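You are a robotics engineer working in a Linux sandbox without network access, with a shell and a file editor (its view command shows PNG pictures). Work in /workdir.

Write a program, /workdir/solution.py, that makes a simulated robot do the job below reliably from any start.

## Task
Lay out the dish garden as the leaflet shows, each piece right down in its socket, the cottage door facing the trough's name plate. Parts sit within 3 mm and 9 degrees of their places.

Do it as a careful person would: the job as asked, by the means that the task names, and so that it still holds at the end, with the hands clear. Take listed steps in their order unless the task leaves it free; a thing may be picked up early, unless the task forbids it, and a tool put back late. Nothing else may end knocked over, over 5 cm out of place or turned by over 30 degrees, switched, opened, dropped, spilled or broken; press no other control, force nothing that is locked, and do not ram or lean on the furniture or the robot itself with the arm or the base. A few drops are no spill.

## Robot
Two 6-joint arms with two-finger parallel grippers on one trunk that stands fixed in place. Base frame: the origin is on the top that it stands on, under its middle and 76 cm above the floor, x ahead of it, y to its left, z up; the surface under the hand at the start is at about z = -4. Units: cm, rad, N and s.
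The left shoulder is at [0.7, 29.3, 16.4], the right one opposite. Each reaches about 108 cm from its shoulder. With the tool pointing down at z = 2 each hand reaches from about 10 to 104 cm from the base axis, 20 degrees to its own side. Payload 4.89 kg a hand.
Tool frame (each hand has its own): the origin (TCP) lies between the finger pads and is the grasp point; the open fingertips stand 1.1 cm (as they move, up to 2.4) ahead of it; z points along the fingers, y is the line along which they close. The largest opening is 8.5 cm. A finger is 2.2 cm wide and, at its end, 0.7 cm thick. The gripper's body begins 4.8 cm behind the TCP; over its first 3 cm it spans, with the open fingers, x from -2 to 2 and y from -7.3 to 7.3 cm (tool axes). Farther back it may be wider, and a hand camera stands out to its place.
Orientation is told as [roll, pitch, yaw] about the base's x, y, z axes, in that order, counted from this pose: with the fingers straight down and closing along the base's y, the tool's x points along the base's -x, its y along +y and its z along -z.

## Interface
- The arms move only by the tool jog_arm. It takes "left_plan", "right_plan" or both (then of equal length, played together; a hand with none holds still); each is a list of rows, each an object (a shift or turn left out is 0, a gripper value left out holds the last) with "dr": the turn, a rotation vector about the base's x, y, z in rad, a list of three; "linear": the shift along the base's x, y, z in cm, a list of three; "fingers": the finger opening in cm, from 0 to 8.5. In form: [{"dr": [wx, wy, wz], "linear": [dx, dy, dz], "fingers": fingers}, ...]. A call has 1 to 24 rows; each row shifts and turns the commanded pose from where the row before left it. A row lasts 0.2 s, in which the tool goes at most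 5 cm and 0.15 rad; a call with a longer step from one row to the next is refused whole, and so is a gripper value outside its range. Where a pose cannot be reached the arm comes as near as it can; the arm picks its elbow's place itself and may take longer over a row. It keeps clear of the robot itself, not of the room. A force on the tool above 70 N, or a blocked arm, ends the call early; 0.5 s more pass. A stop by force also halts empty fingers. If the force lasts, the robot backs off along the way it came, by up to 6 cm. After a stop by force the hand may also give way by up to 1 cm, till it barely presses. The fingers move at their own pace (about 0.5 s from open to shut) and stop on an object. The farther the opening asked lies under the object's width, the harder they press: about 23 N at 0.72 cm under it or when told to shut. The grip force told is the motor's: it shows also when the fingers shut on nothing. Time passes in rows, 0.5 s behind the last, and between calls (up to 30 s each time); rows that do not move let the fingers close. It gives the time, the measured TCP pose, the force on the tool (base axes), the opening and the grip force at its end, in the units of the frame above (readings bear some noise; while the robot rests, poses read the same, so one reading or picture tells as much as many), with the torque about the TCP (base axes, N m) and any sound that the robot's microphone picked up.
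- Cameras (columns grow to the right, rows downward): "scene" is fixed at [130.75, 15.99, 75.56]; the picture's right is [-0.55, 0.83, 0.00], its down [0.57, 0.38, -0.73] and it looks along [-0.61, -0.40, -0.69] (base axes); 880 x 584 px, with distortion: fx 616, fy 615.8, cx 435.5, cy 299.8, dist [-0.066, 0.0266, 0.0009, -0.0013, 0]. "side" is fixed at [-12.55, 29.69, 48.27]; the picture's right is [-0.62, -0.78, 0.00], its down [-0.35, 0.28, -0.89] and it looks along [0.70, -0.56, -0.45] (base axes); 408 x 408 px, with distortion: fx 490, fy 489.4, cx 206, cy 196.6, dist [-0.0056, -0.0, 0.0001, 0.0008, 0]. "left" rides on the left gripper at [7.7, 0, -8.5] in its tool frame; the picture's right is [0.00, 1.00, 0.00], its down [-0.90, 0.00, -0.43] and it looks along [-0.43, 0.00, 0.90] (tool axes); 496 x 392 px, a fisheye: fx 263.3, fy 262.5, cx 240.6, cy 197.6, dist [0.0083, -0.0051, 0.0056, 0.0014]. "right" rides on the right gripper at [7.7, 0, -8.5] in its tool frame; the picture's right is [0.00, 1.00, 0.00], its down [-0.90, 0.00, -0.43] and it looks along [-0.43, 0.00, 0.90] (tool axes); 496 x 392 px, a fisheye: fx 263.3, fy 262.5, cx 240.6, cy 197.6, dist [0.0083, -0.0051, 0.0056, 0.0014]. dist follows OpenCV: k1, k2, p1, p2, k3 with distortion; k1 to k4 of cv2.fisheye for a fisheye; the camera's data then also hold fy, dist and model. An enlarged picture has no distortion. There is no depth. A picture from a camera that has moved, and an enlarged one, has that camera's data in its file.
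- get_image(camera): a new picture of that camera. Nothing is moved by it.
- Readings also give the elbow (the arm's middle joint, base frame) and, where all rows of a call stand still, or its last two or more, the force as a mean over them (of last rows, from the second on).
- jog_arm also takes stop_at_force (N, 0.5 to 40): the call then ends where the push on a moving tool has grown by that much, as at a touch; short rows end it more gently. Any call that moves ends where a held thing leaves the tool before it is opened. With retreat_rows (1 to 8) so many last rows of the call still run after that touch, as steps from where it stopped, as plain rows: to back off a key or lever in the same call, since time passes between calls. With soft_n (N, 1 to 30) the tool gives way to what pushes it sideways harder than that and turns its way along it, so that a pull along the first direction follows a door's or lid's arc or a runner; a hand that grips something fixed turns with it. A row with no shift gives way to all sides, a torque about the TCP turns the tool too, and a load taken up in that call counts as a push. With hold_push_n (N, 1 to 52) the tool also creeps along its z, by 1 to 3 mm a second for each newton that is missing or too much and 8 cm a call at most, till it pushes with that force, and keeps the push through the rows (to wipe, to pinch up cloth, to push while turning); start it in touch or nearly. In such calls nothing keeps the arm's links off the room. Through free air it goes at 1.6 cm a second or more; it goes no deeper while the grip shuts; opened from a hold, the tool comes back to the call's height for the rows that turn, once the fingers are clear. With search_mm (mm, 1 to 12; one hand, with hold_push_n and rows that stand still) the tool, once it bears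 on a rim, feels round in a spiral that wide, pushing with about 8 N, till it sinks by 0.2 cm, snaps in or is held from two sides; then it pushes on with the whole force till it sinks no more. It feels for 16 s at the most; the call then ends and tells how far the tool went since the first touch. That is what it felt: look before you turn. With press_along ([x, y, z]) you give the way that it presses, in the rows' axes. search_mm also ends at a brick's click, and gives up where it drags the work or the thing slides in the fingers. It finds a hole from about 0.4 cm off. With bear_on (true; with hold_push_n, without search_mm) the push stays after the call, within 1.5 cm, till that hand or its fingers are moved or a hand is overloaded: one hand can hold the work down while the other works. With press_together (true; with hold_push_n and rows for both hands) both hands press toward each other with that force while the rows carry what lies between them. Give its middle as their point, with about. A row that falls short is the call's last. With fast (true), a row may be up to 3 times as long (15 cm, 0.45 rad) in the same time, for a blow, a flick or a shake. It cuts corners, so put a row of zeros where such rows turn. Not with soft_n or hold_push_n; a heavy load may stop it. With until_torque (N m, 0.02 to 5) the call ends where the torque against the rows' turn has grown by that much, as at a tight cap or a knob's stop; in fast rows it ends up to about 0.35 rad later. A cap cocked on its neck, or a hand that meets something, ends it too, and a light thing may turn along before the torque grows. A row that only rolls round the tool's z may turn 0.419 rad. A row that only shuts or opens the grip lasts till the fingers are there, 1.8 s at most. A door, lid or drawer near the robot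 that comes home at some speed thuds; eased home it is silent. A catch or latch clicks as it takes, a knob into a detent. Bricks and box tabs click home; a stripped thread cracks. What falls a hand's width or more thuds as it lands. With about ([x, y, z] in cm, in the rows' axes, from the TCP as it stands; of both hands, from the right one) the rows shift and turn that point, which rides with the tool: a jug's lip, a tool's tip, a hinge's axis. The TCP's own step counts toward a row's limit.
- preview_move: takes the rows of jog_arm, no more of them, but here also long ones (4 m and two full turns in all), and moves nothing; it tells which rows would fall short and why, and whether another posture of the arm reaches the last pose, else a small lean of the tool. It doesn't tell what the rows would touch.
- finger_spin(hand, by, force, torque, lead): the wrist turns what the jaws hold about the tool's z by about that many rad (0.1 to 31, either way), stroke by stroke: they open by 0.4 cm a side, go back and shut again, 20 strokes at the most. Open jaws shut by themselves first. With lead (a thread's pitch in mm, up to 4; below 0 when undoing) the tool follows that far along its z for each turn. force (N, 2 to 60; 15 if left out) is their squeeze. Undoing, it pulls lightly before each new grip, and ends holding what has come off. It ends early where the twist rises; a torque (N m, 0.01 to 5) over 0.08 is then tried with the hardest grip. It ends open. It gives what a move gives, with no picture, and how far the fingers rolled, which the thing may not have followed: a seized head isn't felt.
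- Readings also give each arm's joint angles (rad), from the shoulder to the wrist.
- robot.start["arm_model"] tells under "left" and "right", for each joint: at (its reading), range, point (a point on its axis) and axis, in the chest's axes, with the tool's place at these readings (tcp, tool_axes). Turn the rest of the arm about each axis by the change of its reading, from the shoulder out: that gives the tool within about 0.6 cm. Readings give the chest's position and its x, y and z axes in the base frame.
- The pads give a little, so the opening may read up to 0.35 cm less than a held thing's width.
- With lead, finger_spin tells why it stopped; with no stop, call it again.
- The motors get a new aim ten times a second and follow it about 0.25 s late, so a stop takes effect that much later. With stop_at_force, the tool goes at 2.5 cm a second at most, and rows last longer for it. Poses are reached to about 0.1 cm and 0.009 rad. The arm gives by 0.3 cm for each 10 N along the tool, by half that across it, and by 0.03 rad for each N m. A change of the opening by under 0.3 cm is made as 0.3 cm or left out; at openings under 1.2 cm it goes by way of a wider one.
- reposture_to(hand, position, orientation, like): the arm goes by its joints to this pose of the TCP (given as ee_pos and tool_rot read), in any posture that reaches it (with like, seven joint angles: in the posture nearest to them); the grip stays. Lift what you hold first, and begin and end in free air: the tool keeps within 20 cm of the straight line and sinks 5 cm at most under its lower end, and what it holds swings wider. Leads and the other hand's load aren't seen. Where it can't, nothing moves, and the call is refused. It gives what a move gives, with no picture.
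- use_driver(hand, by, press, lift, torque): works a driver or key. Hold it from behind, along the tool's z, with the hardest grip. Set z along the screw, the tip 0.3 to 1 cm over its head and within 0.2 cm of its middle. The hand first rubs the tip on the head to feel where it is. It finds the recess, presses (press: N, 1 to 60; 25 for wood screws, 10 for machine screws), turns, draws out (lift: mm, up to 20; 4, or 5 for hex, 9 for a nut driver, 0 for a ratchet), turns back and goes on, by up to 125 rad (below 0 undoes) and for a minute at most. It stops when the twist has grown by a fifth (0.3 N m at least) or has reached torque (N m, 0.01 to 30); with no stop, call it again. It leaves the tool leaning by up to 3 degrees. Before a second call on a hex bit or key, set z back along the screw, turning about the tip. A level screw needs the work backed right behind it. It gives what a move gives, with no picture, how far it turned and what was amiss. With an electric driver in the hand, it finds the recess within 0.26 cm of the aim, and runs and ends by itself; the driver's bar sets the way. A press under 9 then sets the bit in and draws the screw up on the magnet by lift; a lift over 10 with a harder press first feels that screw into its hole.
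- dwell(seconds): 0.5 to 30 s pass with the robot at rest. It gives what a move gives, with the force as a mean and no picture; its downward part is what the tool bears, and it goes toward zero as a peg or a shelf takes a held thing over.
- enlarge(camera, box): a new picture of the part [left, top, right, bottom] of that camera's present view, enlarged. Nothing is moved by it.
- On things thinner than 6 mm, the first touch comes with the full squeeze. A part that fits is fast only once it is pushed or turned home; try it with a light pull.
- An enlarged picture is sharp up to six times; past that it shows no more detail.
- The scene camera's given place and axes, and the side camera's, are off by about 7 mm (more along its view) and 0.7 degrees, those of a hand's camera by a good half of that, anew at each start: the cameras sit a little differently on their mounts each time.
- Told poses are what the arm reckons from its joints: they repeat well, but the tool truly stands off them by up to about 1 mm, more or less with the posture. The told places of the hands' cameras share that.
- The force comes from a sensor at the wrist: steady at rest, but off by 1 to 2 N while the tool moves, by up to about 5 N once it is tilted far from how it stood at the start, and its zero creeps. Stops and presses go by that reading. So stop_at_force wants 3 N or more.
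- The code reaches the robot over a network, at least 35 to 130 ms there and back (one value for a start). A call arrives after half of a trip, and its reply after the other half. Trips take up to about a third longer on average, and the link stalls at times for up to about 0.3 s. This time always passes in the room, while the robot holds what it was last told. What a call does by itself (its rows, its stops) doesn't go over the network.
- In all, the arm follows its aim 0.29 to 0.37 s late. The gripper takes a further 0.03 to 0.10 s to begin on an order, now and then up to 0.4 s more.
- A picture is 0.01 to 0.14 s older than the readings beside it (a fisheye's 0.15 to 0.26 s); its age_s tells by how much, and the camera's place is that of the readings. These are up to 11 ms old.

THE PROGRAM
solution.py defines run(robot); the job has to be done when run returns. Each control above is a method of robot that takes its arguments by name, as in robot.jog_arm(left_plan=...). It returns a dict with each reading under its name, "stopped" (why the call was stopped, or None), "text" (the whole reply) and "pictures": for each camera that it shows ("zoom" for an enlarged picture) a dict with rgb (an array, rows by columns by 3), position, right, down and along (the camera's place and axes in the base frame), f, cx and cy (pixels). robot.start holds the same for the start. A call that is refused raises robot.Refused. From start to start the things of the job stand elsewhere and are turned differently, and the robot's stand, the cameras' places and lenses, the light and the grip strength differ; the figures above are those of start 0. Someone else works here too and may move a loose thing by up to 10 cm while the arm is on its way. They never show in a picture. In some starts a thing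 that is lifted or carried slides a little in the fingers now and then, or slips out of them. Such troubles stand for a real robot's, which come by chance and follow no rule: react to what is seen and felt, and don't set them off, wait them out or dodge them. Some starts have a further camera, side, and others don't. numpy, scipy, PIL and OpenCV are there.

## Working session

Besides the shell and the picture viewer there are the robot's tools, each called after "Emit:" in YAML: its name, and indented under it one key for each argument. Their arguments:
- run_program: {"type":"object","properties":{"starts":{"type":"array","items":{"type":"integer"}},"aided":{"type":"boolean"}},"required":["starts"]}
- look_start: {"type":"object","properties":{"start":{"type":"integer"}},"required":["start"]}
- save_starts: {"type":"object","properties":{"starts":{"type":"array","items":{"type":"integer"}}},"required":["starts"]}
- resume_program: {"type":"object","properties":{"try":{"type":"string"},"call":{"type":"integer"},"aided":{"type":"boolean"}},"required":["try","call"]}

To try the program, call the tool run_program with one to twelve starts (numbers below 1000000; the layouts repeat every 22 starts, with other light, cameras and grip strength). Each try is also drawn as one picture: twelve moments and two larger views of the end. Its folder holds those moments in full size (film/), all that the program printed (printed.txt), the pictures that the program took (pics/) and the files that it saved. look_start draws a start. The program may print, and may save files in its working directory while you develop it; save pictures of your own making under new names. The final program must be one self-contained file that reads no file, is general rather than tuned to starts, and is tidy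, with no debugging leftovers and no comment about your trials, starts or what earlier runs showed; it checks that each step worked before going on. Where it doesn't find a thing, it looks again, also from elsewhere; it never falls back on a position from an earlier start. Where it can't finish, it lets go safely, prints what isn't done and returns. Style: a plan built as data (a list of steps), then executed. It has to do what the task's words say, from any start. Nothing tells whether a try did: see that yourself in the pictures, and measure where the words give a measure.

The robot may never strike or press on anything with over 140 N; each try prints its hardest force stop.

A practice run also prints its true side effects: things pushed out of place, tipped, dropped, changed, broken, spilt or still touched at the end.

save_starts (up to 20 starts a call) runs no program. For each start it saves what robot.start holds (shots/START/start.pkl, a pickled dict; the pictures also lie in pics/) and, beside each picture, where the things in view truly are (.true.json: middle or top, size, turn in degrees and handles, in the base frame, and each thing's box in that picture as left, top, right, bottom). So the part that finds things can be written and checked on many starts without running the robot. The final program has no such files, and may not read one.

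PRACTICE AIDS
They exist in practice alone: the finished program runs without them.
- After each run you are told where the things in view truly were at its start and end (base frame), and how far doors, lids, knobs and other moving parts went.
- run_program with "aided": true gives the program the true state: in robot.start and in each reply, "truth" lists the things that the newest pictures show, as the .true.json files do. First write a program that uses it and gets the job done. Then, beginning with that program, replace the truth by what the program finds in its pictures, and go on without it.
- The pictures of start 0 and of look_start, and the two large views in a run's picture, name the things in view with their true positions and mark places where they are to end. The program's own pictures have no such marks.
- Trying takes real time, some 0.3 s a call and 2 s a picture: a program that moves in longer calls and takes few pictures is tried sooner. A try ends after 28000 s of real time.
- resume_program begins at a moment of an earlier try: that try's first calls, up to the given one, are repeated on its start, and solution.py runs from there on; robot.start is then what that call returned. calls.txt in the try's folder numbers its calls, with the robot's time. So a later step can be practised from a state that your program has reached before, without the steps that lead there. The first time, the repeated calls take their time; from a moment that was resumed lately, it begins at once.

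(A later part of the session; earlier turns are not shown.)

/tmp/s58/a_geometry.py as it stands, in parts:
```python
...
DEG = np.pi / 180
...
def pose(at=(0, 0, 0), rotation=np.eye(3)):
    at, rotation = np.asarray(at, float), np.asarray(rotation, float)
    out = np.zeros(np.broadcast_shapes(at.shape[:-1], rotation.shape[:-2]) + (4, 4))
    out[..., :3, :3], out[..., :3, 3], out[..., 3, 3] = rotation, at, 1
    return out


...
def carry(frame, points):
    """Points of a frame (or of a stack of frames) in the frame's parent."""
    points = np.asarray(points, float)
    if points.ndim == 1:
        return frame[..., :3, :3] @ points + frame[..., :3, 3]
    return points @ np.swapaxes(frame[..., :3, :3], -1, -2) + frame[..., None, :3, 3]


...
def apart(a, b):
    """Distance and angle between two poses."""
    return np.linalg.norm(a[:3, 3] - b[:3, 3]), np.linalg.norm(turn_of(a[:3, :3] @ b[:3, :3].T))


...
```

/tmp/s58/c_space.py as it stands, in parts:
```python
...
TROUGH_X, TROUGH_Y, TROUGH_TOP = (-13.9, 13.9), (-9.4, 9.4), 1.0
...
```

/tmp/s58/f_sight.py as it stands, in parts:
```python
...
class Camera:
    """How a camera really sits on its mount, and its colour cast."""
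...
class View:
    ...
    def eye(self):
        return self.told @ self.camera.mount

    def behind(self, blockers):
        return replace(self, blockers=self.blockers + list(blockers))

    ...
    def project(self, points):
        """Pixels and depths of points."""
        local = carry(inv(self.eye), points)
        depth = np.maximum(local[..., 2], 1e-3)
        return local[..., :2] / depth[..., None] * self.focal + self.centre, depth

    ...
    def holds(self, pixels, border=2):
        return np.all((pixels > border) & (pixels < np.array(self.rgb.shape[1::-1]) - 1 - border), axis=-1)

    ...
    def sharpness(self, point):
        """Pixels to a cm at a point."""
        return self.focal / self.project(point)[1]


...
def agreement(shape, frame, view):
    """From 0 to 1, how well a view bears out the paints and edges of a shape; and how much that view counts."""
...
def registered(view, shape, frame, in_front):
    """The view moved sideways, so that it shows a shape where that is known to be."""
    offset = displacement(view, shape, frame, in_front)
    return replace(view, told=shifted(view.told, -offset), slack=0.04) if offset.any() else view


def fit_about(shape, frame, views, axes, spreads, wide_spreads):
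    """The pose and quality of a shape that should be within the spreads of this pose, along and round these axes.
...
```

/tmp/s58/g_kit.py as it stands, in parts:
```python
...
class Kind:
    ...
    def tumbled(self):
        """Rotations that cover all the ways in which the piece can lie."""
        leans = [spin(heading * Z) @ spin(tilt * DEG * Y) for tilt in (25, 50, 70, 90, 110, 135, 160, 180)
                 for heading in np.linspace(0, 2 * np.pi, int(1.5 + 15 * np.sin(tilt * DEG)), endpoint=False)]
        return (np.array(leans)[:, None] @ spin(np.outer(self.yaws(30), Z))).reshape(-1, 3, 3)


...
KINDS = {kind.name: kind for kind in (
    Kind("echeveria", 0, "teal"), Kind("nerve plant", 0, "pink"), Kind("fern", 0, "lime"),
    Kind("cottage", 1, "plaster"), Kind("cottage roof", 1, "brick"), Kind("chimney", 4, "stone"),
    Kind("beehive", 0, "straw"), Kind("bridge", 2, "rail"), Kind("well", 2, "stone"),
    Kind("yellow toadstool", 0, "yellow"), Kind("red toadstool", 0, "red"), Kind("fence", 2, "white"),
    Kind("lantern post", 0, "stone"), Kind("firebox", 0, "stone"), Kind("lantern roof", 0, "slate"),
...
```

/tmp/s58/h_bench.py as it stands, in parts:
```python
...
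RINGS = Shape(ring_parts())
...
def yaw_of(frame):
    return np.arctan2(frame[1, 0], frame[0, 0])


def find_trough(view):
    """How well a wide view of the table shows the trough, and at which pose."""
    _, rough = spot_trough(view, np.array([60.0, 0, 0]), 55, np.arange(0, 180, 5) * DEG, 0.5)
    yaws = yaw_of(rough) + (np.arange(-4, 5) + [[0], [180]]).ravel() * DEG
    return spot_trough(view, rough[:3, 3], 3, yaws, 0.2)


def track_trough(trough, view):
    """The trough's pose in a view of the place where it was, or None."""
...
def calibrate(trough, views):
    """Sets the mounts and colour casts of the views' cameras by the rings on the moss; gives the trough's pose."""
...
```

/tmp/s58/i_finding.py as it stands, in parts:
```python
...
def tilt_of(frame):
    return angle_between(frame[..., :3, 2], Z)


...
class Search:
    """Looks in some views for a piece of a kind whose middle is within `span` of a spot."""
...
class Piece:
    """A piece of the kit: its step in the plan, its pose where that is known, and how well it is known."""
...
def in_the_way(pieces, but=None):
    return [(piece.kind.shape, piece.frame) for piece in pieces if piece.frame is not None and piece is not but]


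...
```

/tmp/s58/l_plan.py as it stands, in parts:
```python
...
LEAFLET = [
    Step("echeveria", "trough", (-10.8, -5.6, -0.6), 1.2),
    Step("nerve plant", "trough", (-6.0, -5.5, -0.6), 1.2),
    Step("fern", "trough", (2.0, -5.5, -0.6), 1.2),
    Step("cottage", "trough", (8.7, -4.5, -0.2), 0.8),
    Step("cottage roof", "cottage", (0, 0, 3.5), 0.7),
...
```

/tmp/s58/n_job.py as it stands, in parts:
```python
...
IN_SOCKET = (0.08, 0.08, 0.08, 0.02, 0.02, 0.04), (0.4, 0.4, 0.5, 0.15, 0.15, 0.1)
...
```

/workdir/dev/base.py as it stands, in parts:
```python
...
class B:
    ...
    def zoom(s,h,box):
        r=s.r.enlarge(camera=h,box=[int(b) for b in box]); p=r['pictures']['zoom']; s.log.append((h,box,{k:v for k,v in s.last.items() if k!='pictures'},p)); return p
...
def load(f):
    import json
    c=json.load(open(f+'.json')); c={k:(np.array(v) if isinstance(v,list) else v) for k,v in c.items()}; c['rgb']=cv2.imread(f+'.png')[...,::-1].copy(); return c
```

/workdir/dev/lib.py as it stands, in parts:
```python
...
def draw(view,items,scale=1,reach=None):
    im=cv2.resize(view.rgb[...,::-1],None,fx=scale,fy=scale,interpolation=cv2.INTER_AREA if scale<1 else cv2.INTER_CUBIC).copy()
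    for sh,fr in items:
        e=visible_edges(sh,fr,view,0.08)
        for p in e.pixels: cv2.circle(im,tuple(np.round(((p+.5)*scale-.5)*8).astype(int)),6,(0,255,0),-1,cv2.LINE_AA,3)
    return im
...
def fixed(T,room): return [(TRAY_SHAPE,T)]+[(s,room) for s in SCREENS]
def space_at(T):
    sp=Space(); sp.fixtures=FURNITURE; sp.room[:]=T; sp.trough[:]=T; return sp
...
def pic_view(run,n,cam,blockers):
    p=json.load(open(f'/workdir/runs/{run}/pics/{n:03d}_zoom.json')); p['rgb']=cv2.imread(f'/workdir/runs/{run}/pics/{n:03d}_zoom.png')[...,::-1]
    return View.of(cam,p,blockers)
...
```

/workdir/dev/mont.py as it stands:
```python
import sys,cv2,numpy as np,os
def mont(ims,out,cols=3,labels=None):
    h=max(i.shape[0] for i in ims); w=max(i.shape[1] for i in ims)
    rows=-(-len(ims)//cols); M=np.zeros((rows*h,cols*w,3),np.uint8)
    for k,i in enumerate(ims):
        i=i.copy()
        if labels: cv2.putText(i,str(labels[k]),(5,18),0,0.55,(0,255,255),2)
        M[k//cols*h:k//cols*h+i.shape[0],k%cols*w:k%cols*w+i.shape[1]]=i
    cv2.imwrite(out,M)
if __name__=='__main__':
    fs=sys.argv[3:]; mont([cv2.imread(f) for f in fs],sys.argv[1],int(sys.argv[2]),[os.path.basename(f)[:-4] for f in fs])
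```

```bash
cd /workdir; grep -h -E "(check|inspect|rival) +fern" runs/030_*/out.txt runs/025_*/out.txt | cut -c1-150 | head -60
```

```text
 46 t316 c125 check fern q 0.74 foot [ 2.01 -5.51 -0.59] tilt 0.1 yaw 0  off [ 0.01 -0.    0.01] | TRUE err [-0.18 -0.06  0.06] tilt 0 yaw -155.0 foot
178 t1438 c573 inspect fern q 0.73 foot [ 1.95 -5.54 -0.74] tilt 0.7 yaw -1  off [ 0.01 -0.02 -0.15] | TRUE err [-0.23 -0.03 -0.09] tilt 0 yaw -155.0 
 48 t284 c122 check fern q 0.91 foot [ 2.   -5.51 -0.58] tilt 0.1 yaw 0  off [-0.   -0.02  0.02] | TRUE err [-0.04  0.04  0.07] tilt 0 yaw -176.0 foot
158 t1164 c500 inspect fern q 0.78 foot [ 2.07 -5.49 -0.64] tilt 1.2 yaw 0  off [-0.02 -0.03 -0.04] | TRUE err [-0.04  0.02  0.01] tilt 0 yaw -176.0 f
 60 t484 c181 check fern q 0.88 foot [ 2.01 -5.53 -0.6 ] tilt 0.1 yaw -0  off [ 0.05 -0.02 -0.  ] | TRUE err [-0.06 -0.08  0.05] tilt 0 yaw -107.0 foo
178 t1355 c571 inspect fern q 0.68 foot [ 2.03 -5.55 -0.61] tilt 0.3 yaw -1  off [ 0.06 -0.05 -0.01] | TRUE err [-0.05 -0.11  0.04] tilt 0 yaw -107.0 
 74 t881 c342 check fern q 0.86 foot [ 2.06 -5.5  -0.62] tilt 0.2 yaw -0  off [ 0.05 -0.   -0.02] | TRUE err [-0.04 -0.06  0.03] tilt 0 yaw -124.0 foo
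177 t1605 c677 inspect fern q 0.70 foot [ 2.07 -5.55 -0.72] tilt 1.5 yaw 0  off [-0.01 -0.02 -0.12] | TRUE err [-0.11 -0.08 -0.07] tilt 0 yaw -124.0 f
 64 t558 c197 check fern q 0.89 foot [ 2.02 -5.48 -0.6 ] tilt 0.1 yaw 0  off [0.02 0.01 0.  ] | TRUE err [-0.08  0.07  0.05] tilt 0 yaw 155.0 foot -0.
179 t1385 c574 inspect fern q 0.76 foot [ 2.06 -5.48 -0.63] tilt 0.5 yaw 0  off [ 0.03  0.03 -0.03] | TRUE err [-0.11  0.1   0.02] tilt 0 yaw 155.0 fo
 45 t345 c137 check fern q 0.87 foot [ 2.01 -5.52 -0.59] tilt 0.2 yaw -0  off [ 0.01 -0.01  0.01] | TRUE err [-0.15  0.05  0.06] tilt 0 yaw -153.0 foo
148 t1038 c464 inspect fern q 0.73 foot [ 1.98 -5.5  -0.6 ] tilt 0.8 yaw -0  off [ 0.   -0.03 -0.  ] | TRUE err [-0.16  0.02  0.05] tilt 0 yaw -153.0 
 69 t708 c209 check fern q 0.89 foot [ 1.99 -5.51 -0.6 ] tilt 0.1 yaw -0  off [-0.02 -0.01 -0.  ] | TRUE err [-0.08  0.15  0.05] tilt 0 yaw 134.0 foot
180 t1504 c569 inspect fern q 0.66 foot [ 2.15 -5.48 -0.59] tilt 0.7 yaw 2  off [-0.01 -0.04  0.  ] | TRUE err [-0.05  0.07  0.05] tilt 0 yaw 135.0 fo
 51 t365 c152 check fern q 0.90 foot [ 2.03 -5.55 -0.6 ] tilt 0.2 yaw -0  off [ 0.04 -0.05 -0.  ] | TRUE err [-0.1   0.13  0.05] tilt 0 yaw 121.0 foot
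147 t1004 c462 inspect fern q 0.75 foot [ 2.06 -5.52 -0.72] tilt 1.1 yaw 0  off [ 0.02 -0.05 -0.12] | TRUE err [-0.13  0.02 -0.07] tilt 0 yaw 121.0 fo
 58 t544 c191 check fern q 0.90 foot [ 1.97 -5.5  -0.57] tilt 0.3 yaw -0  off [-0.04  0.    0.03] | TRUE err [-0.03 -0.05  0.08] tilt 0 yaw -72.0 foot
164 t1278 c535 inspect fern q 0.68 foot [ 2.   -5.5  -0.62] tilt 1.0 yaw -0  off [-0.05 -0.02 -0.02] | TRUE err [-0.03 -0.08  0.03] tilt 0 yaw -72.0 f
 42 t256 c112 check fern q 0.90 foot [ 2.   -5.49 -0.59] tilt 0.0 yaw 0  off [-0.    0.    0.01] | TRUE err [0.1  0.06 0.06] tilt 0 yaw 40.0 foot -0.6
193 t1719 c614 inspect fern q 0.73 foot [ 2.01 -5.51 -0.63] tilt 0.2 yaw -0  off [-0.   -0.01 -0.03] | TRUE err [0.1  0.05 0.02] tilt 0 yaw 40.0 foot 
228 t2258 c716 inspect fern q 0.80 foot [ 2.04 -5.5  -0.67] tilt 1.2 yaw 0  off [-0.03 -0.   -0.07] | TRUE err [ 0.07  0.05 -0.02] tilt 0 yaw 40.0 foo
 42 t314 c127 check fern q 0.70 foot [ 2.   -5.52 -0.58] tilt 0.1 yaw 0  off [-0.   -0.02  0.02] | TRUE err [0.06 0.11 0.07] tilt 0 yaw 37.0 foot -0.6
167 t1206 c537 inspect fern q 0.72 foot [ 2.   -5.55 -0.62] tilt 0.3 yaw -0  off [-0.01 -0.06 -0.02] | TRUE err [0.06 0.07 0.03] tilt 0 yaw 37.0 foot 
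 83 t1091 c388 check fern q 0.87 foot [ 1.98 -5.49 -0.61] tilt 0.3 yaw -0  off [-0.03 -0.   -0.01] | TRUE err [ 0.08 -0.03  0.04] tilt 0 yaw 13.0 foot
196 t1885 c768 inspect fern q 0.73 foot [ 2.   -5.49 -0.59] tilt 1.1 yaw -0  off [-0.05  0.    0.01] | TRUE err [ 0.06 -0.02  0.06] tilt 0 yaw 13.0 fo
 45 t321 c141 check fern q 0.90 foot [ 2.05 -5.51 -0.62] tilt 0.1 yaw 0  off [ 0.05 -0.   -0.02] | TRUE err [-0.14  0.05  0.03] tilt 0 yaw 153.0 foot 
160 t1128 c516 inspect fern q 0.79 foot [ 1.91 -5.57 -0.62] tilt 0.8 yaw -1  off [ 0.04 -0.01 -0.02] | TRUE err [-0.14  0.11  0.03] tilt 0 yaw 152.0 f
 47 t343 c138 check fern q 0.73 foot [ 1.99 -5.48 -0.61] tilt 0.1 yaw -0  off [-0.    0.02 -0.01] | TRUE err [-0.16 -0.05  0.04] tilt 0 yaw -163.0 foo
205 t1570 c653 inspect fern q 0.68 foot [ 2.   -5.47 -0.66] tilt 0.3 yaw -0  off [-0.    0.04 -0.06] | TRUE err [-0.16 -0.05 -0.01] tilt 0 yaw -163.0 
267 t1945 c811 inspect fern q 0.72 foot [ 1.99 -5.47 -0.75] tilt 0.4 yaw -0  off [-0.02  0.04 -0.15] | TRUE err [-0.17 -0.05 -0.1 ] tilt 0 yaw -163.0 
 44 t314 c128 check fern q 0.88 foot [ 2.02 -5.51 -0.58] tilt 0.2 yaw 0  off [-0.   -0.02  0.02] | TRUE err [0.11 0.14 0.07] tilt 0 yaw 107.0 foot -0.
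152 t1089 c486 inspect fern q 0.74 foot [ 2.04 -5.51 -0.62] tilt 0.8 yaw 0  off [-0.01 -0.04 -0.02] | TRUE err [0.1  0.12 0.03] tilt 0 yaw 107.0 foot 
 44 t304 c124 check fern q 0.89 foot [ 2.05 -5.48 -0.62] tilt 0.1 yaw 0  off [ 0.03  0.02 -0.02] | TRUE err [0.12 0.16 0.03] tilt 0 yaw 37.0 foot -0.6
163 t1183 c517 inspect fern q 0.77 foot [ 2.06 -5.52 -0.61] tilt 1.1 yaw 0  off [ 0.07  0.02 -0.01] | TRUE err [0.15 0.17 0.04] tilt 0 yaw 37.0 foot -
 56 t482 c176 check fern q 0.69 foot [ 1.97 -5.48 -0.62] tilt 0.1 yaw -0  off [-0.03  0.03 -0.02] | TRUE err [-0.1  -0.14  0.03] tilt 0 yaw -101.0 foo
179 t1327 c571 inspect fern q 0.69 foot [ 1.92 -5.51 -0.61] tilt 1.2 yaw -1  off [ 0.01  0.05 -0.01] | TRUE err [-0.09 -0.12  0.04] tilt 0 yaw -101.0 
 42 t251 c114 check fern q 0.91 foot [ 1.97 -5.48 -0.58] tilt 0.1 yaw 0  off [-0.03  0.02  0.02] | TRUE err [ 0.08 -0.01  0.07] tilt 0 yaw -28.0 foot 
144 t909 c450 inspect fern q 0.71 foot [ 1.99 -5.47 -0.64] tilt 0.5 yaw -0  off [-0.03  0.01 -0.04] | TRUE err [ 0.19 -0.01  0.01] tilt 0 yaw -28.0 fo
 48 t348 c142 check fern q 0.89 foot [ 2.02 -5.46 -0.61] tilt 0.2 yaw 0  off [ 0.02  0.04 -0.01] | TRUE err [0.19 0.02 0.04] tilt 0 yaw 5.0 foot -0.6 
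163 t1166 c527 inspect fern q 0.82 foot [ 2.01 -5.47 -0.62] tilt 0.8 yaw 0  off [ 0.02  0.06 -0.02] | TRUE err [0.19 0.04 0.03] tilt 0 yaw 5.0 foot -0
 59 t525 c201 check fern q 0.87 foot [ 1.98 -5.48 -0.63] tilt 0.1 yaw -0  off [-0.02  0.02 -0.03] | TRUE err [ 0.11 -0.01  0.02] tilt 0 yaw -53.0 foot
179 t1336 c595 inspect fern q 0.78 foot [ 1.92 -5.54 -0.62] tilt 0.8 yaw -1  off [-0.01  0.03 -0.02] | TRUE err [ 0.05 -0.07  0.03] tilt 0 yaw -54.0 f
 47 t352 c137 check fern q 0.76 foot [ 2.01 -5.43 -0.57] tilt 0.7 yaw -0  off [0.03 0.04 0.03] | TRUE err [ 0.07 -0.08  0.08] tilt 0 yaw -29.0 foot -0
154 t1100 c491 inspect fern q 0.73 foot [ 1.97 -5.5  -0.63] tilt 0.7 yaw -0  off [ 0.01  0.03 -0.03] | TRUE err [ 0.04 -0.09  0.02] tilt 0 yaw -29.0 f
 56 t361 c160 check fern q 0.89 foot [ 2.   -5.45 -0.61] tilt 0.2 yaw -0  off [-0.    0.05 -0.01] | TRUE err [-0.1  -0.02  0.04] tilt 0 yaw 177.0 foot
184 t1158 c565 inspect fern q 0.76 foot [ 1.96 -5.5  -0.67] tilt 0.6 yaw -1  off [ 0.    0.03 -0.08] | TRUE err [-0.09 -0.04 -0.01] tilt 0 yaw 177.0 f
 63 t525 c186 check fern q 0.93 foot [ 1.96 -5.49 -0.58] tilt 0.1 yaw 0  off [-0.04  0.    0.02] | TRUE err [ 0.01 -0.14  0.07] tilt 0 yaw -75.0 foot 
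159 t1094 c487 inspect fern q 0.77 foot [ 1.91 -5.53 -0.6 ] tilt 0.3 yaw -1  off [-0.   -0.01 -0.01] | TRUE err [-0.04 -0.13  0.04] tilt 0 yaw -76.0 f
```

```bash
cd /workdir; cat runs/031_start303/pics/589_zoom.json; echo; sed -n 1,179p src/h_bench.py | grep -n "^def \|^class " ; grep -n "def calibrate" -A42 src/h_bench.py; python - <<'E'
import json,glob
for f in sorted(glob.glob('runs/031_start303/pics/*zoom.json')):
    n=int(f.split('/')[-1][:3])
    if n<32 or 574<n<612:
        j=json.load(open(f)); print(n,j.get('camera'),[round(x) for x in j['position']],end=' | ')
E
```

```text
{"position": [69.46, -7.38, 13.72], "right": [0.7106, 0.7036, 0.0028], "down": [0.1156, -0.1206, 0.986], "along": [0.6941, -0.7002, -0.167], "f": 444.1, "cx": 465.6, "cy": 518.6, "age_s": 0.182}
21:def ring_parts():
30:def shape_of(solids, plain):
35:def hull_of(balls):
47:def finger_shape(opening):
55:def arm_blockers(side, q, tool, opening, own_camera):
67:def within(points, xs, ys, border=0.0):
72:def impassable(space):
77:def ground_under(trough, points):
83:def level_grid(xs, ys, z, cell):
88:def moss_pattern(points, margin=0.0):
97:def spot_trough(view, middle, span, yaws, cell):
115:def yaw_of(frame):
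119:def find_trough(view):
126:def track_trough(trough, view):
136:def ring_match(trough, view):
148:def calibrate(trough, views):
148:def calibrate(trough, views):
149-    """Sets the mounts and colour casts of the views' cameras by the rings on the moss; gives the trough's pose."""
150-    cameras = list({view.camera.name: view.camera for view in views}.values())
151-    owners = [[camera.name for camera in cameras].index(view.camera.name) for view in views]
152-    spreads = np.r_[3.0, 3.0, 0.02, np.concatenate([MOUNT_SPREADS[camera.name == "scene"] for camera in cameras]),
153-                    np.full(3 * len(views), 0.04)]
154-    seen = [(ring_match(trough, view), view.eye) for view in views]
155-
156-    def unpack(values):
157-        mounts = values[3:3 + 6 * len(cameras)].reshape(-1, 6)
158-        return (nudged(trough, np.r_[values[:2], 0, 0, 0, values[2]]), pose(mounts[:, :3], spin(mounts[:, 3:])),
159-                values[3 + mounts.size:].reshape(-1, 3))
160-
161-    def residuals(scaled):
162-        frame, mounts, shifts = unpack(scaled * spreads)
163-        return np.concatenate([scaled] + [
164-            misses(match, eye @ inv(view.told @ mounts[owner]) @ shifted(frame, shift)) * match.weights / EDGE_NOISE
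165-            for view, owner, shift, (match, eye) in zip(views, owners, shifts, seen)])
166-
167-    trough, mounts, _ = unpack(least_squares(residuals, np.zeros(len(spreads)), max_nfev=8).x * spreads)
168-    moss = level_grid((-12, 12), (-8, 8), MOSS_Z, 0.5).reshape(-1, 3)
169-    moss = carry(trough, moss[moss_pattern(moss, 0.7) > 0])
170-    for camera, mount in zip(cameras, mounts):
171-        camera.mount = mount
172-        samples = np.vstack([view.sample(view.project(moss)[0][None], 0.3 * view.sharpness(trough[:3, 3]))
173-                             [0, view.shows(moss)] for view in views if view.camera is camera])
174-        if len(samples) > 50:
175-            camera.cast = np.float32(np.median(colours_of(samples), axis=0) - PAINTS["moss"][:3])
176-    return trough
177-
178-
179-MOUNT_SPREADS = {False: [0.3, 0.3, 0.6, 0.006, 0.006, 0.006], True: [0.6, 0.6, 1.0, 0.012, 0.012, 0.012]}
1 None [128, 29, 114] | 5 None [69, -16, 32] | 7 None [72, 1, 26] | 10 None [53, -18, 25] | 12 None [85, -10, 29] | 16 None [128, 29, 114] | 24 None [53, -10, 22] | 26 None [75, -4, 28] | 29 None [85, -17, 30] | 31 None [71, -18, 32] | 575 None [128, 29, 114] | 576 None [53, -14, 14] | 578 None [128, 29, 114] | 581 None [73, 0, 28] | 586 None [55, -18, 27] | 587 None [128, 29, 114] | 589 None [69, -7, 14] | 592 None [87, -17, 20] | 594 None [67, -23, 20] | 595 None [128, 29, 114] | 601 None [82, -18, 23] | 604 None [72, -7, 15] | 605 None [128, 29, 114] | 607 None [61, -33, 15] | 610 None [81, -18, 22] | 611 None [128, 29, 114] | 
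```

```bash
cd /workdir; cat > dev/t90.py <<'E'
from lib import *
run='031_start303'
cams={n:Camera(n) for n in ('scene','left','right')}
def V(n,c,T): return pic_view(run,n,cams[c],fixed(T,T) if T is not None else [])
_,T=find_trough(V(1,'scene',None))
vs=[V(n,'left',T) for n in (5,7,10,12)]+[V(16,'scene',T)]
T=calibrate(T,vs); vs+=[V(n,'right',T) for n in (24,26,29,31)]; T=calibrate(T,vs); room=T.copy()
print(T[:3,3],yaw_of(T))
v=V(587,'scene',T); now=track_trough(T,v); print(now[:3,3],yaw_of(now),np.dot(apart(T, now), (1, TROUGH_X[1])))
pickle.dump((T,now,cams['scene'].mount,{n:(c.mount,c.cast) for n,c in cams.items()}),open('/tmp/c303.pkl','wb'))
E
cd dev; python t90.py; cat > t91.py <<'E'
from lib import *
REG=[]
run='031_start303'
T,now,_,cs=pickle.load(open('/tmp/c303.pkl','rb')); cams={n:Camera(n,*cs[n]) for n in cs}
sp=space_at(T)
pieces=[Piece(KINDS[s.piece],s) for s in LEAFLET]
for p in pieces:
    sup=next((o for o in pieces if o.kind.name==p.step.on),None); p.frame=(sup.frame if sup else T)@pose(p.step.foot)
fern=pieces[2]; shape=fern.kind.shape; place=fern.frame
def V(n,c): return pic_view(run,n,cams[c],fixed(T,T)).behind(in_the_way(pieces,fern))
ims=[]
for side in ('left','right'):
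  for ns in ((578,581,586),(587,589,592)):
    views=[V(ns[0],'scene')]+[V(n,side) for n in ns[1:]]
    REG.clear()
    shown=[registered(v,RINGS,T,[(shape,place)]) for v in views]
    frame,agreed=fit_about(shape,place,shown,np.eye(3),*IN_SOCKET)
    print(side,ns,REG,'agreed %.2f'%agreed,carry(frame,shape.middle)-fern.middle,tilt_of(frame)/DEG,[np.round(agreement(shape,frame,v),2) for v in shown])
    if ns[0]==587:
        r=Search(fern.kind,shown,fern.middle,1.6,sp).tumbled(); print('rival',r.quality,carry(r.frame,shape.middle)-fern.middle,tilt_of(r.frame)/DEG)
        ims+=[draw(v,[(shape,frame)]) for v in shown]
cv2.imwrite('/workdir/v/a.png',mont(ims,3,500))
E
grep -n "def mont" -A10 mont.py; python t91.py
```

```text
[ 74.85 -19.1    0.  ] 0.0023761186098062463
2:def mont(ims,out,cols=3,labels=None):
3-    h=max(i.shape[0] for i in ims); w=max(i.shape[1] for i in ims)
4-    rows=-(-len(ims)//cols); M=np.zeros((rows*h,cols*w,3),np.uint8)
5-    for k,i in enumerate(ims):
6-        i=i.copy()
7-        if labels: cv2.putText(i,str(labels[k]),(5,18),0,0.55,(0,255,255),2)
8-        M[k//cols*h:k//cols*h+i.shape[0],k%cols*w:k%cols*w+i.shape[1]]=i
9-    cv2.imwrite(out,M)
10-if __name__=='__main__':
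11-    fs=sys.argv[3:]; mont([cv2.imread(f) for f in fs],sys.argv[1],int(sys.argv[2]),[os.path.basename(f)[:-4] for f in fs])Traceback (most recent call last):
  File "/workdir/dev/t90.py", line 9, in <module>
    v=V(587,'scene',T); now=track_trough(T,v); print(now[:3,3],yaw_of(now),np.dot(apart(T, now), (1, TROUGH_X[1])))
                            ~~~~~~~~~~~~^^^^^
  File "/workdir/src/h_bench.py", line 129, in track_trough
    REG.append(("track", round(float(share), 2)))  #DBG
    ^^^
NameError: name 'REG' is not defined. Did you mean: 'DEG'?
Traceback (most recent call last):
  File "/workdir/dev/t91.py", line 4, in <module>
    T,now,_,cs=pickle.load(open('/tmp/c303.pkl','rb')); cams={n:Camera(n,*cs[n]) for n in cs}
                           ~~~~^^^^^^^^^^^^^^^^^^^^^^
FileNotFoundError: [Errno 2] No such file or directory: '/tmp/c303.pkl'
```

```bash
cd /workdir/dev; echo "REG=[]" >> lib.py; sed -i "s#^cv2.imwrite.*#mont(ims,'/workdir/v/a.png',3)#" t91.py; python t90.py; python t91.py; sed -n 120,147p ../src/h_bench.py
```

```text
[ 74.85 -19.1    0.  ] 0.0023761186098062463
[ 74.76 -19.21  -0.  ] 0.007707968177345825 0.21177137245156713
left (578, 581, 586) [] agreed 0.57 [ 0.25  0.61 -0.03] 20.59236507737873 [array([0.41, 0.13]), array([0.55, 0.13]), array([0.66, 0.17])]
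left (587, 589, 592) [] agreed 0.63 [0.22 0.73 0.04] 19.538930795891616 [array([0.42, 0.12]), array([0.77, 0.24]), array([0.55, 0.09])]
rival 0.5154238893739842 [0.31 0.77 0.21] 24.739033877870778
right (578, 581, 586) [] agreed 0.47 [ 0.29  0.33 -0.51] 7.874916152289955 [array([0.31, 0.14]), array([0.52, 0.11]), array([0.6 , 0.12])]
right (587, 589, 592) [] agreed 0.57 [ 0.32  0.13 -0.38] 20.66263146849803 [array([0.37, 0.11]), array([0.85, 0.19]), array([0.31, 0.12])]
    """How well a wide view of the table shows the trough, and at which pose."""
    _, rough = spot_trough(view, np.array([60.0, 0, 0]), 55, np.arange(0, 180, 5) * DEG, 0.5)
    yaws = yaw_of(rough) + (np.arange(-4, 5) + [[0], [180]]).ravel() * DEG
    return spot_trough(view, rough[:3, 3], 3, yaws, 0.2)


def track_trough(trough, view):
    """The trough's pose in a view of the place where it was, or None."""
    frame, share = level_fit(RINGS, trough, view, 0.02)
    REG.append(("track", round(float(share), 2)))  #DBG
    if share < 0.45:
        rough = spot_trough(view, trough[:3, 3], 12, yaw_of(trough) + np.arange(-30, 31, 1.5) * DEG, 0.25)[1]
        frame, share = level_fit(RINGS, rough, view, 0.02)
    return frame if share > 0.45 else None


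def ring_match(trough, view):
    """The edges of the rings on the moss, as found in a view whose camera may be off by a cm or two."""
    view = view.without(TRAY_SHAPE)
    rough = spot_trough(view, trough[:3, 3], 3.5, yaw_of(trough) + np.arange(-1, 2) * DEG, 0.15)[1]
    starts = [shifted(rough, depth * unit(rough[:3, 3] - view.eye[:3, 3])) for depth in (0, -1.1, 1.1)]
    fits = [refine(RINGS, start, [view], near(start, 0.7, 0.02), (0.4, 0.3, 0.2, 0.12)) for start in starts]
    frames = [shifted(fit.frame, fit.shifts[0]) for fit in fits]
    frame = max(frames, key=lambda frame: edges_borne_out(RINGS, frame, view).sum())
    match = match_edges(view, visible_edges(RINGS, frame, view, 0.4), 0.1)
    return match._replace(weights=match.weights * (np.abs(misses(match, frame)) < 0.1))

Traceback (most recent call last):
  File "/workdir/dev/t91.py", line 20, in <module>
    r=Search(fern.kind,shown,fern.middle,1.6,sp).tumbled(); print('rival',r.quality,carry(r.frame,shape.middle)-fern.middle,tilt_of(r.frame)/DEG)
                                                                                    ~~~~~^^^^^^^^^^^^^^^^^^^^^^
  File "/workdir/src/a_geometry.py", line 78, in carry
    return frame[..., :3, :3] @ points + frame[..., :3, 3]
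           ~~~~~^^^^^^^^^^^^^
TypeError: 'NoneType' object is not subscriptable
```

```bash
cd /workdir/dev; cat > t91.py <<'E'
from lib import *
run='031_start303'
T,now,_,cs=pickle.load(open('/tmp/c303.pkl','rb')); cams={n:Camera(n,*cs[n]) for n in cs}
room=T; T=now
sp=space_at(T)
pieces=[Piece(KINDS[s.piece],s) for s in LEAFLET]
for p in pieces:
    sup=next((o for o in pieces if o.kind.name==p.step.on),None); p.frame=(sup.frame if sup else T)@pose(p.step.foot)
fern=pieces[2]; shape=fern.kind.shape; place=fern.frame
def V(n,c): return pic_view(run,n,cams[c],fixed(T,room)).behind(in_the_way(pieces,fern))
ims=[]
def crop(v,fr):
    im=draw(v,[(shape,fr)],3); c=((v.project(fern.middle)[0]+.5)*3).astype(int); r=int(v.sharpness(fern.middle)*3*4)
    im=cv2.copyMakeBorder(im,r,r,r,r,0)[c[1]:c[1]+2*r,c[0]:c[0]+2*r]; return cv2.resize(im,(300,300))
for ns in (((578,'scene'),(581,'left'),(586,'left')),((587,'scene'),(589,'left'),(592,'left')),((587,'scene'),(589,'left'),(592,'right'))):
    views=[V(*n) for n in ns]
    REG.clear()
    shown=[registered(v,RINGS,T,[(shape,place)]) for v in views]
    frame,agreed=fit_about(shape,place,shown,np.eye(3),*IN_SOCKET)
    print(ns,REG,'agreed %.2f'%agreed,carry(frame,shape.middle)-fern.middle,tilt_of(frame)/DEG,[np.round(agreement(shape,frame,v),2) for v in shown],'place',[np.round(agreement(shape,place,v),2) for v in shown])
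    ims+=[crop(v,place) for v in shown]+[crop(v,frame) for v in shown]
mont(ims,'/workdir/v/a.png',6)
E
python t91.py
```

```text
((578, 'scene'), (581, 'left'), (586, 'left')) [('s', 0.78, [-0.0, -0.0]), ('l', 0.78, [0.01, 0.1]), ('l', 0.81, [-0.07, 0.06])] agreed 0.55 [ 0.22  0.54 -0.08] 19.733970838261502 [array([0.42, 0.14]), array([0.53, 0.12]), array([0.68, 0.17])] place [array([0.23, 0.2 ]), array([0.3 , 0.16]), array([0.49, 0.15])]
((587, 'scene'), (589, 'left'), (592, 'left')) [('s', 0.78, [-0.0, -0.0]), ('l', 0.72, [-0.06, 0.04]), ('l', 0.69, [-0.03, 0.03])] agreed 0.62 [0.18 0.71 0.01] 18.94463302023576 [array([0.42, 0.12]), array([0.74, 0.25]), array([0.57, 0.09])] place [array([0.23, 0.2 ]), array([0.44, 0.24]), array([0.27, 0.23])]
((587, 'scene'), (589, 'left'), (592, 'right')) [('s', 0.78, [-0.0, -0.0]), ('l', 0.72, [-0.06, 0.04]), ('r', 0.29, [0.13, -0.29])] agreed 0.49 [0.15 0.75 0.01] 18.50090481852725 [array([0.34, 0.13]), array([0.69, 0.26]), array([0.16, 0.1 ])] place [array([0.23, 0.2 ]), array([0.44, 0.24]), array([0.21, 0.23])]
```

View /workdir/v/a.png

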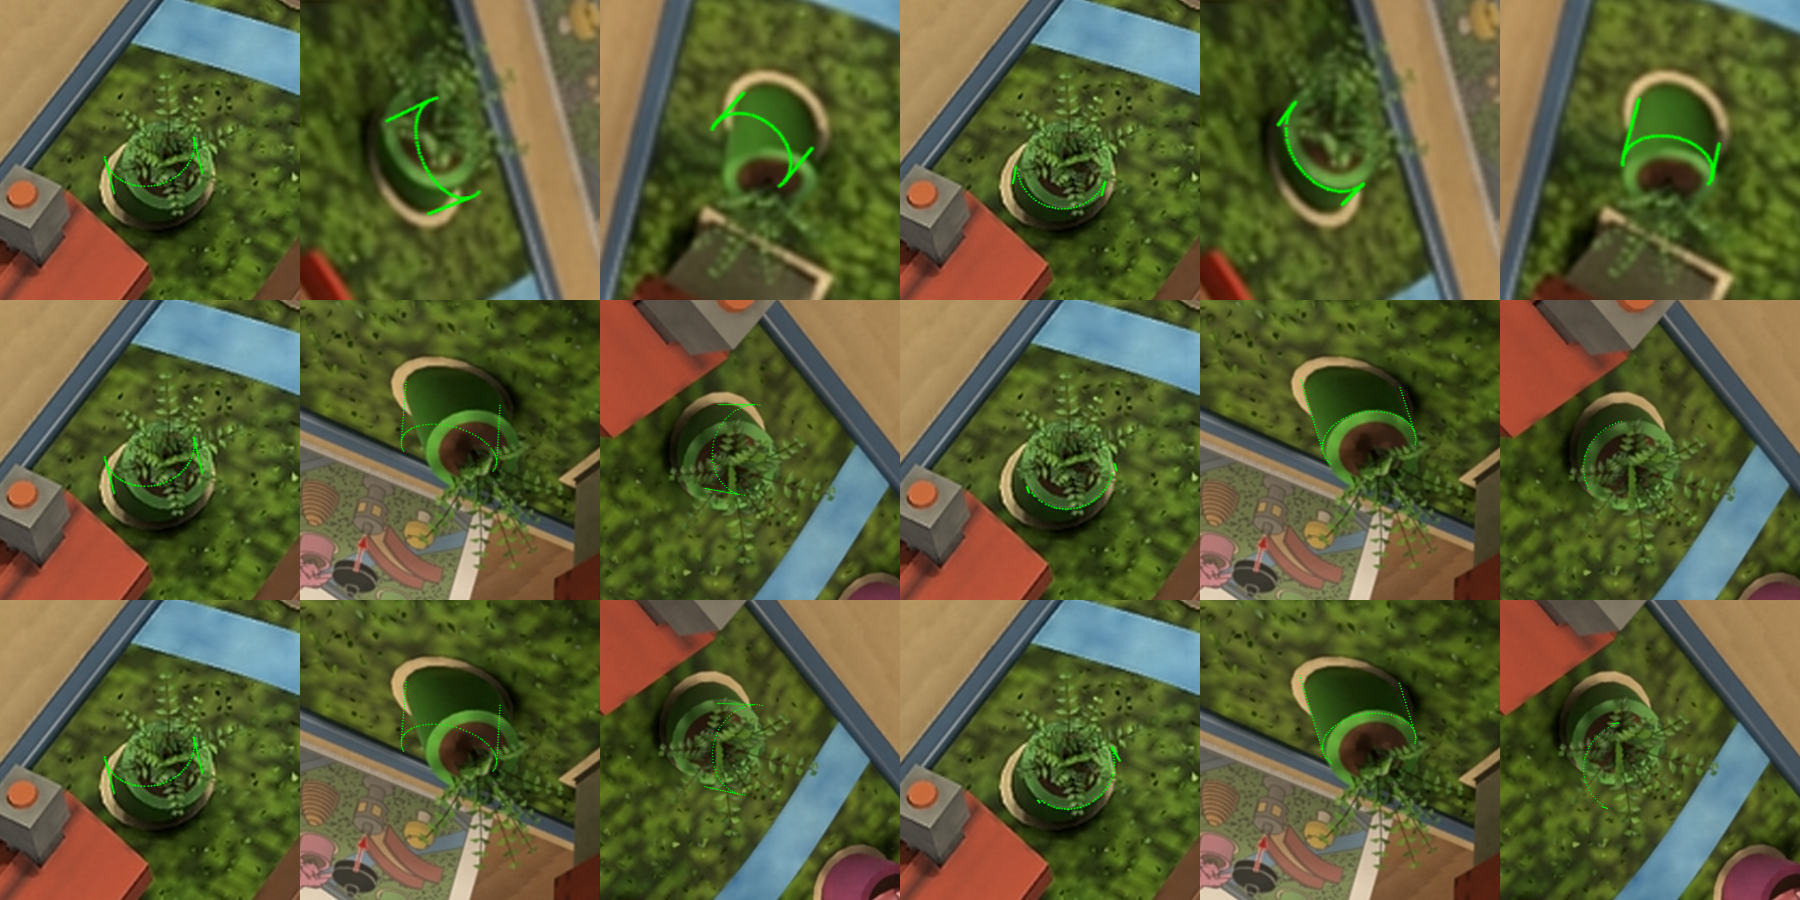

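```bash
cd /workdir/dev; cat > t92.py <<'E'
from lib import *
run='031_start303'
T,now,_,cs=pickle.load(open('/tmp/c303.pkl','rb')); cams={n:Camera(n,*cs[n]) for n in cs}
shape=KINDS['fern'].shape; place=T@pose(LEAFLET[2].foot); mid=carry(place,shape.middle)
ims=[];labs=[]
for f in sorted(glob.glob(f'/workdir/runs/{run}/pics/*zoom.json')):
    n=int(f.split('/')[-1][:3]); j=json.load(open(f))
    if not 135<n<345: continue
    v=pic_view(run,n,cams['scene' if j['position'][0]>120 else 'left'],[])
    px=v.project(mid)[0]
    if not v.holds(px,10): continue
    im=v.rgb[...,::-1]; c=(px+.5).astype(int); r=int(v.sharpness(mid)*7)
    im=cv2.copyMakeBorder(np.ascontiguousarray(im),r,r,r,r,0)[c[1]:c[1]+2*r,c[0]:c[0]+2*r]; ims.append(cv2.resize(im,(240,240),interpolation=cv2.INTER_CUBIC)); labs.append(n)
print(len(ims)); mont(ims[:40],'/workdir/v/a.png',8,labs)
E
python t92.py
```

```text
25
```

View /workdir/v/a.png

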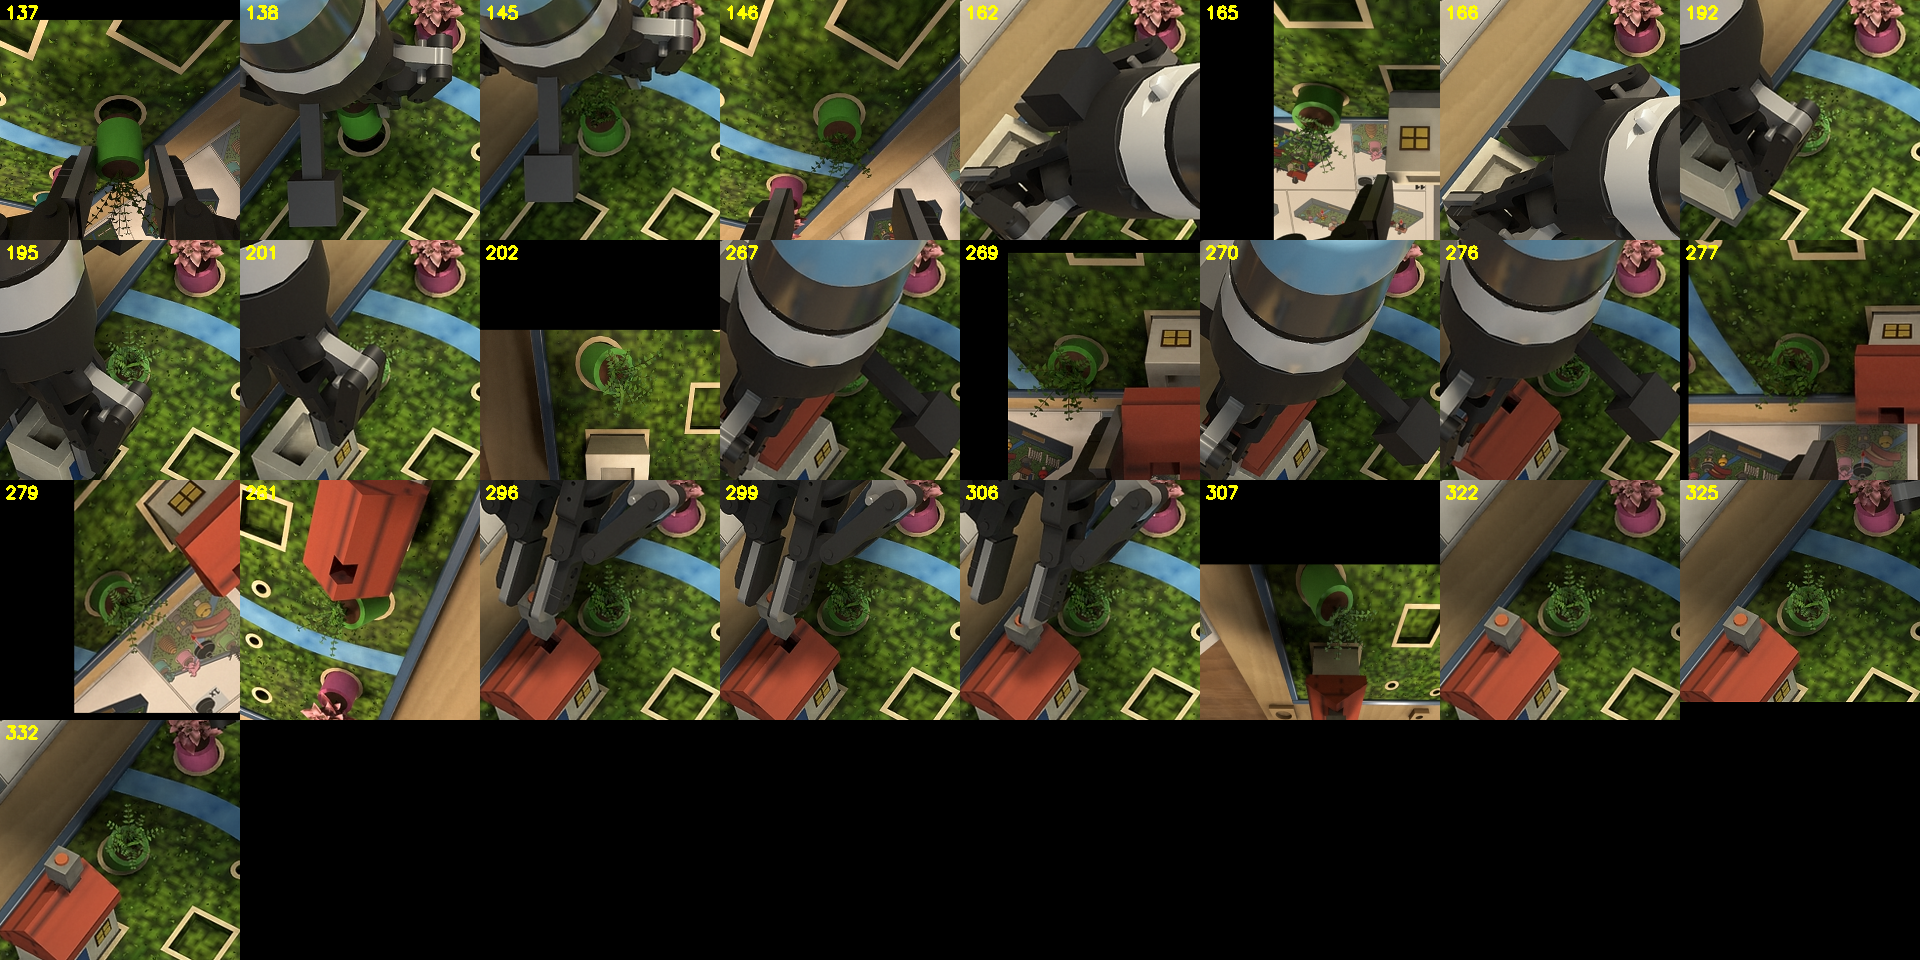

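```bash
cd /workdir; python dev/mont.py v/a.png 3 runs/031_start303/pics/{146,152,153,162,165,166}_zoom.png; cat src/b_arm.py | sed -n 60,120p; cat runs/031_start303/pics/165_zoom.json; awk '$1>128 && $1<160' runs/031_start303/calls.txt | awk '{printf "%s:%s%s ", $1,$2,substr($4,1,1)}'
```

```text
    np.vstack([chain([-2.8, 0, 0, 4.4], [6, 0, 0, 4.2], 4), [[0, -4, 0, 4.2]]]),
    chain([0, 0, -26.2, 4.4], [0, 0, -12.5, 4.1], 6),
)
BODY_BALLS = np.vstack([
    chain([0, -2.1, -7.4, 2.3], [0, 2.1, -7.4, 2.3], 3), [[0, 0, -6.3, 2.1]],
    [[x, y, -10.6, 1.5] for x, y in 2.5 * np.c_[np.cos(np.arange(8) * np.pi / 4), np.sin(np.arange(8) * np.pi / 4)]],
    [[-4.8, y, z, 1.35] for y in (-0.95, 0.95) for z in (-9.1, -11.3)],
    [[x, y, z, 1.0] for y in (-0.75, 0.75) for x, z in ((8.3, -8.9), (9.3, -10.3), (7.1, -9.5), (7.8, -11.1))],
    [[5.3, 0, -11.6, 1.2]],
])


def fingertip(opening):
    """How far the fingertips stand ahead of the TCP."""
    return np.sqrt(5.75 ** 2 - (opening / 2 - 0.57) ** 2) - 3.3


def finger_balls(opening):
    """Both fingers as balls: small ones along the edges of the pads, larger ones for the linkage."""
    face, tip = opening / 2, fingertip(opening)
    edge = [(x, tip - 0.1) for x in (-1.0, -0.5, 0, 0.5, 1.0)]
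    edge += [(x, tip - back) for x in (-1.0, 1.0) for back in (0.7, 1.4, 2.2, 3.0, 3.7)]
    balls = [[x, face + y, z, 0.1] for x, z in edge for y in (0.1, 0.6)]
    balls += [[x, face + 1.0, tip - back, 0.4] for x in (-0.4, 0.4) for back in (1.0, 1.8, 2.6, 3.4)]
    for x in (-0.85, 0.85):
        balls += chain([x, face + 0.75, tip - 4.5, 0.75], [1.4 * x, 1.4, -7.6, 0.8], 4).tolist()
        balls += chain([x, face + 2.55, tip - 5.1, 0.8], [x, 6.0, -6.9 - 0.2 * opening, 0.85], 4).tolist()
    balls = np.array(balls)
    return np.vstack([balls, balls * [1, -1, 1, 1]])


def hand_balls(opening):
    return np.vstack([finger_balls(opening), BODY_BALLS])


def coarse_hand_balls(opening):
    """A few balls that enclose the hand, for travel."""
    face, tip = opening / 2, fingertip(opening)
    finger = np.array([[0, face + 0.6, tip - 0.9, 1.5], [0, face + 0.6, tip - 2.8, 1.5],
                       [0, face + 1.7, tip - 4.9, 2.1], [0, 5.0, -7.3, 2.7]])
    body = [[0, 0, -7.8, 3.6], [-4.5, 0, -10.2, 3.0], [8.1, 0, -9.9, 2.4]]
    return np.vstack([finger, finger * [1, -1, 1, 1], body])


def arm_balls(side, q, extra=np.zeros((0, 4))):
    """Centres (n x balls x 3) and radii of an arm, followed by further balls that ride on the tool."""
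    frames = link_frames(q)
    parts = [carry(MIRROR[side] @ frame, balls[:, :3]) for frame, balls in zip(frames, LINK_BALLS)]
    parts.append(carry(MIRROR[side] @ frames[-1] @ MIRROR[side], extra[:, :3]))
    return np.concatenate(parts, axis=1), np.concatenate([balls[:, 3] for balls in LINK_BALLS + (extra,)])


LINK_START = np.cumsum([0] + [len(balls) for balls in LINK_BALLS])
MAST = [block((-2, 2), (-2, 2), (0, 120)), block((-5, 6), (-5, 5), (0, 13))]


def ball_gaps(centres, radii, others, other_radii):
    """Smallest gap between two sets of balls, for each of n postures."""
    square = (np.sum(centres ** 2, -1)[..., None] + np.sum(others ** 2, -1)[..., None, :]
              - 2 * centres @ np.swapaxes(others, -1, -2))
    return (np.sqrt(np.maximum(square, 0)) - radii[:, None] - other_radii).min(axis=(-1, -2))
{"position": [83.59, -11.14, 6.98], "right": [1.0, 0.0001, -0.0026], "down": [0.0026, -0.2457, 0.9694], "along": [-0.0006, -0.9694, -0.2457], "f": 378.7, "cx": 244.8, "cy": 255.7, "age_s": 0.179}129:302.8j 130:304.0j 131:305.3j 132:307.0j 133:308.6j 134:313.6j 135:313.6e 136:316.3j 137:317.7j 138:317.7e 139:317.8e 140:321.5j 141:325.1j 142:329.6j 143:330.9j 144:332.2j 145:333.9j 146:337.1j 147:337.1e 148:341.7j 149:341.8e 150:341.8e 151:354.6j 152:358.6j 153:358.7e 154:358.8e 155:360.3j 156:364.9j 157:366.0j 158:367.3j 159:369.1j 
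```

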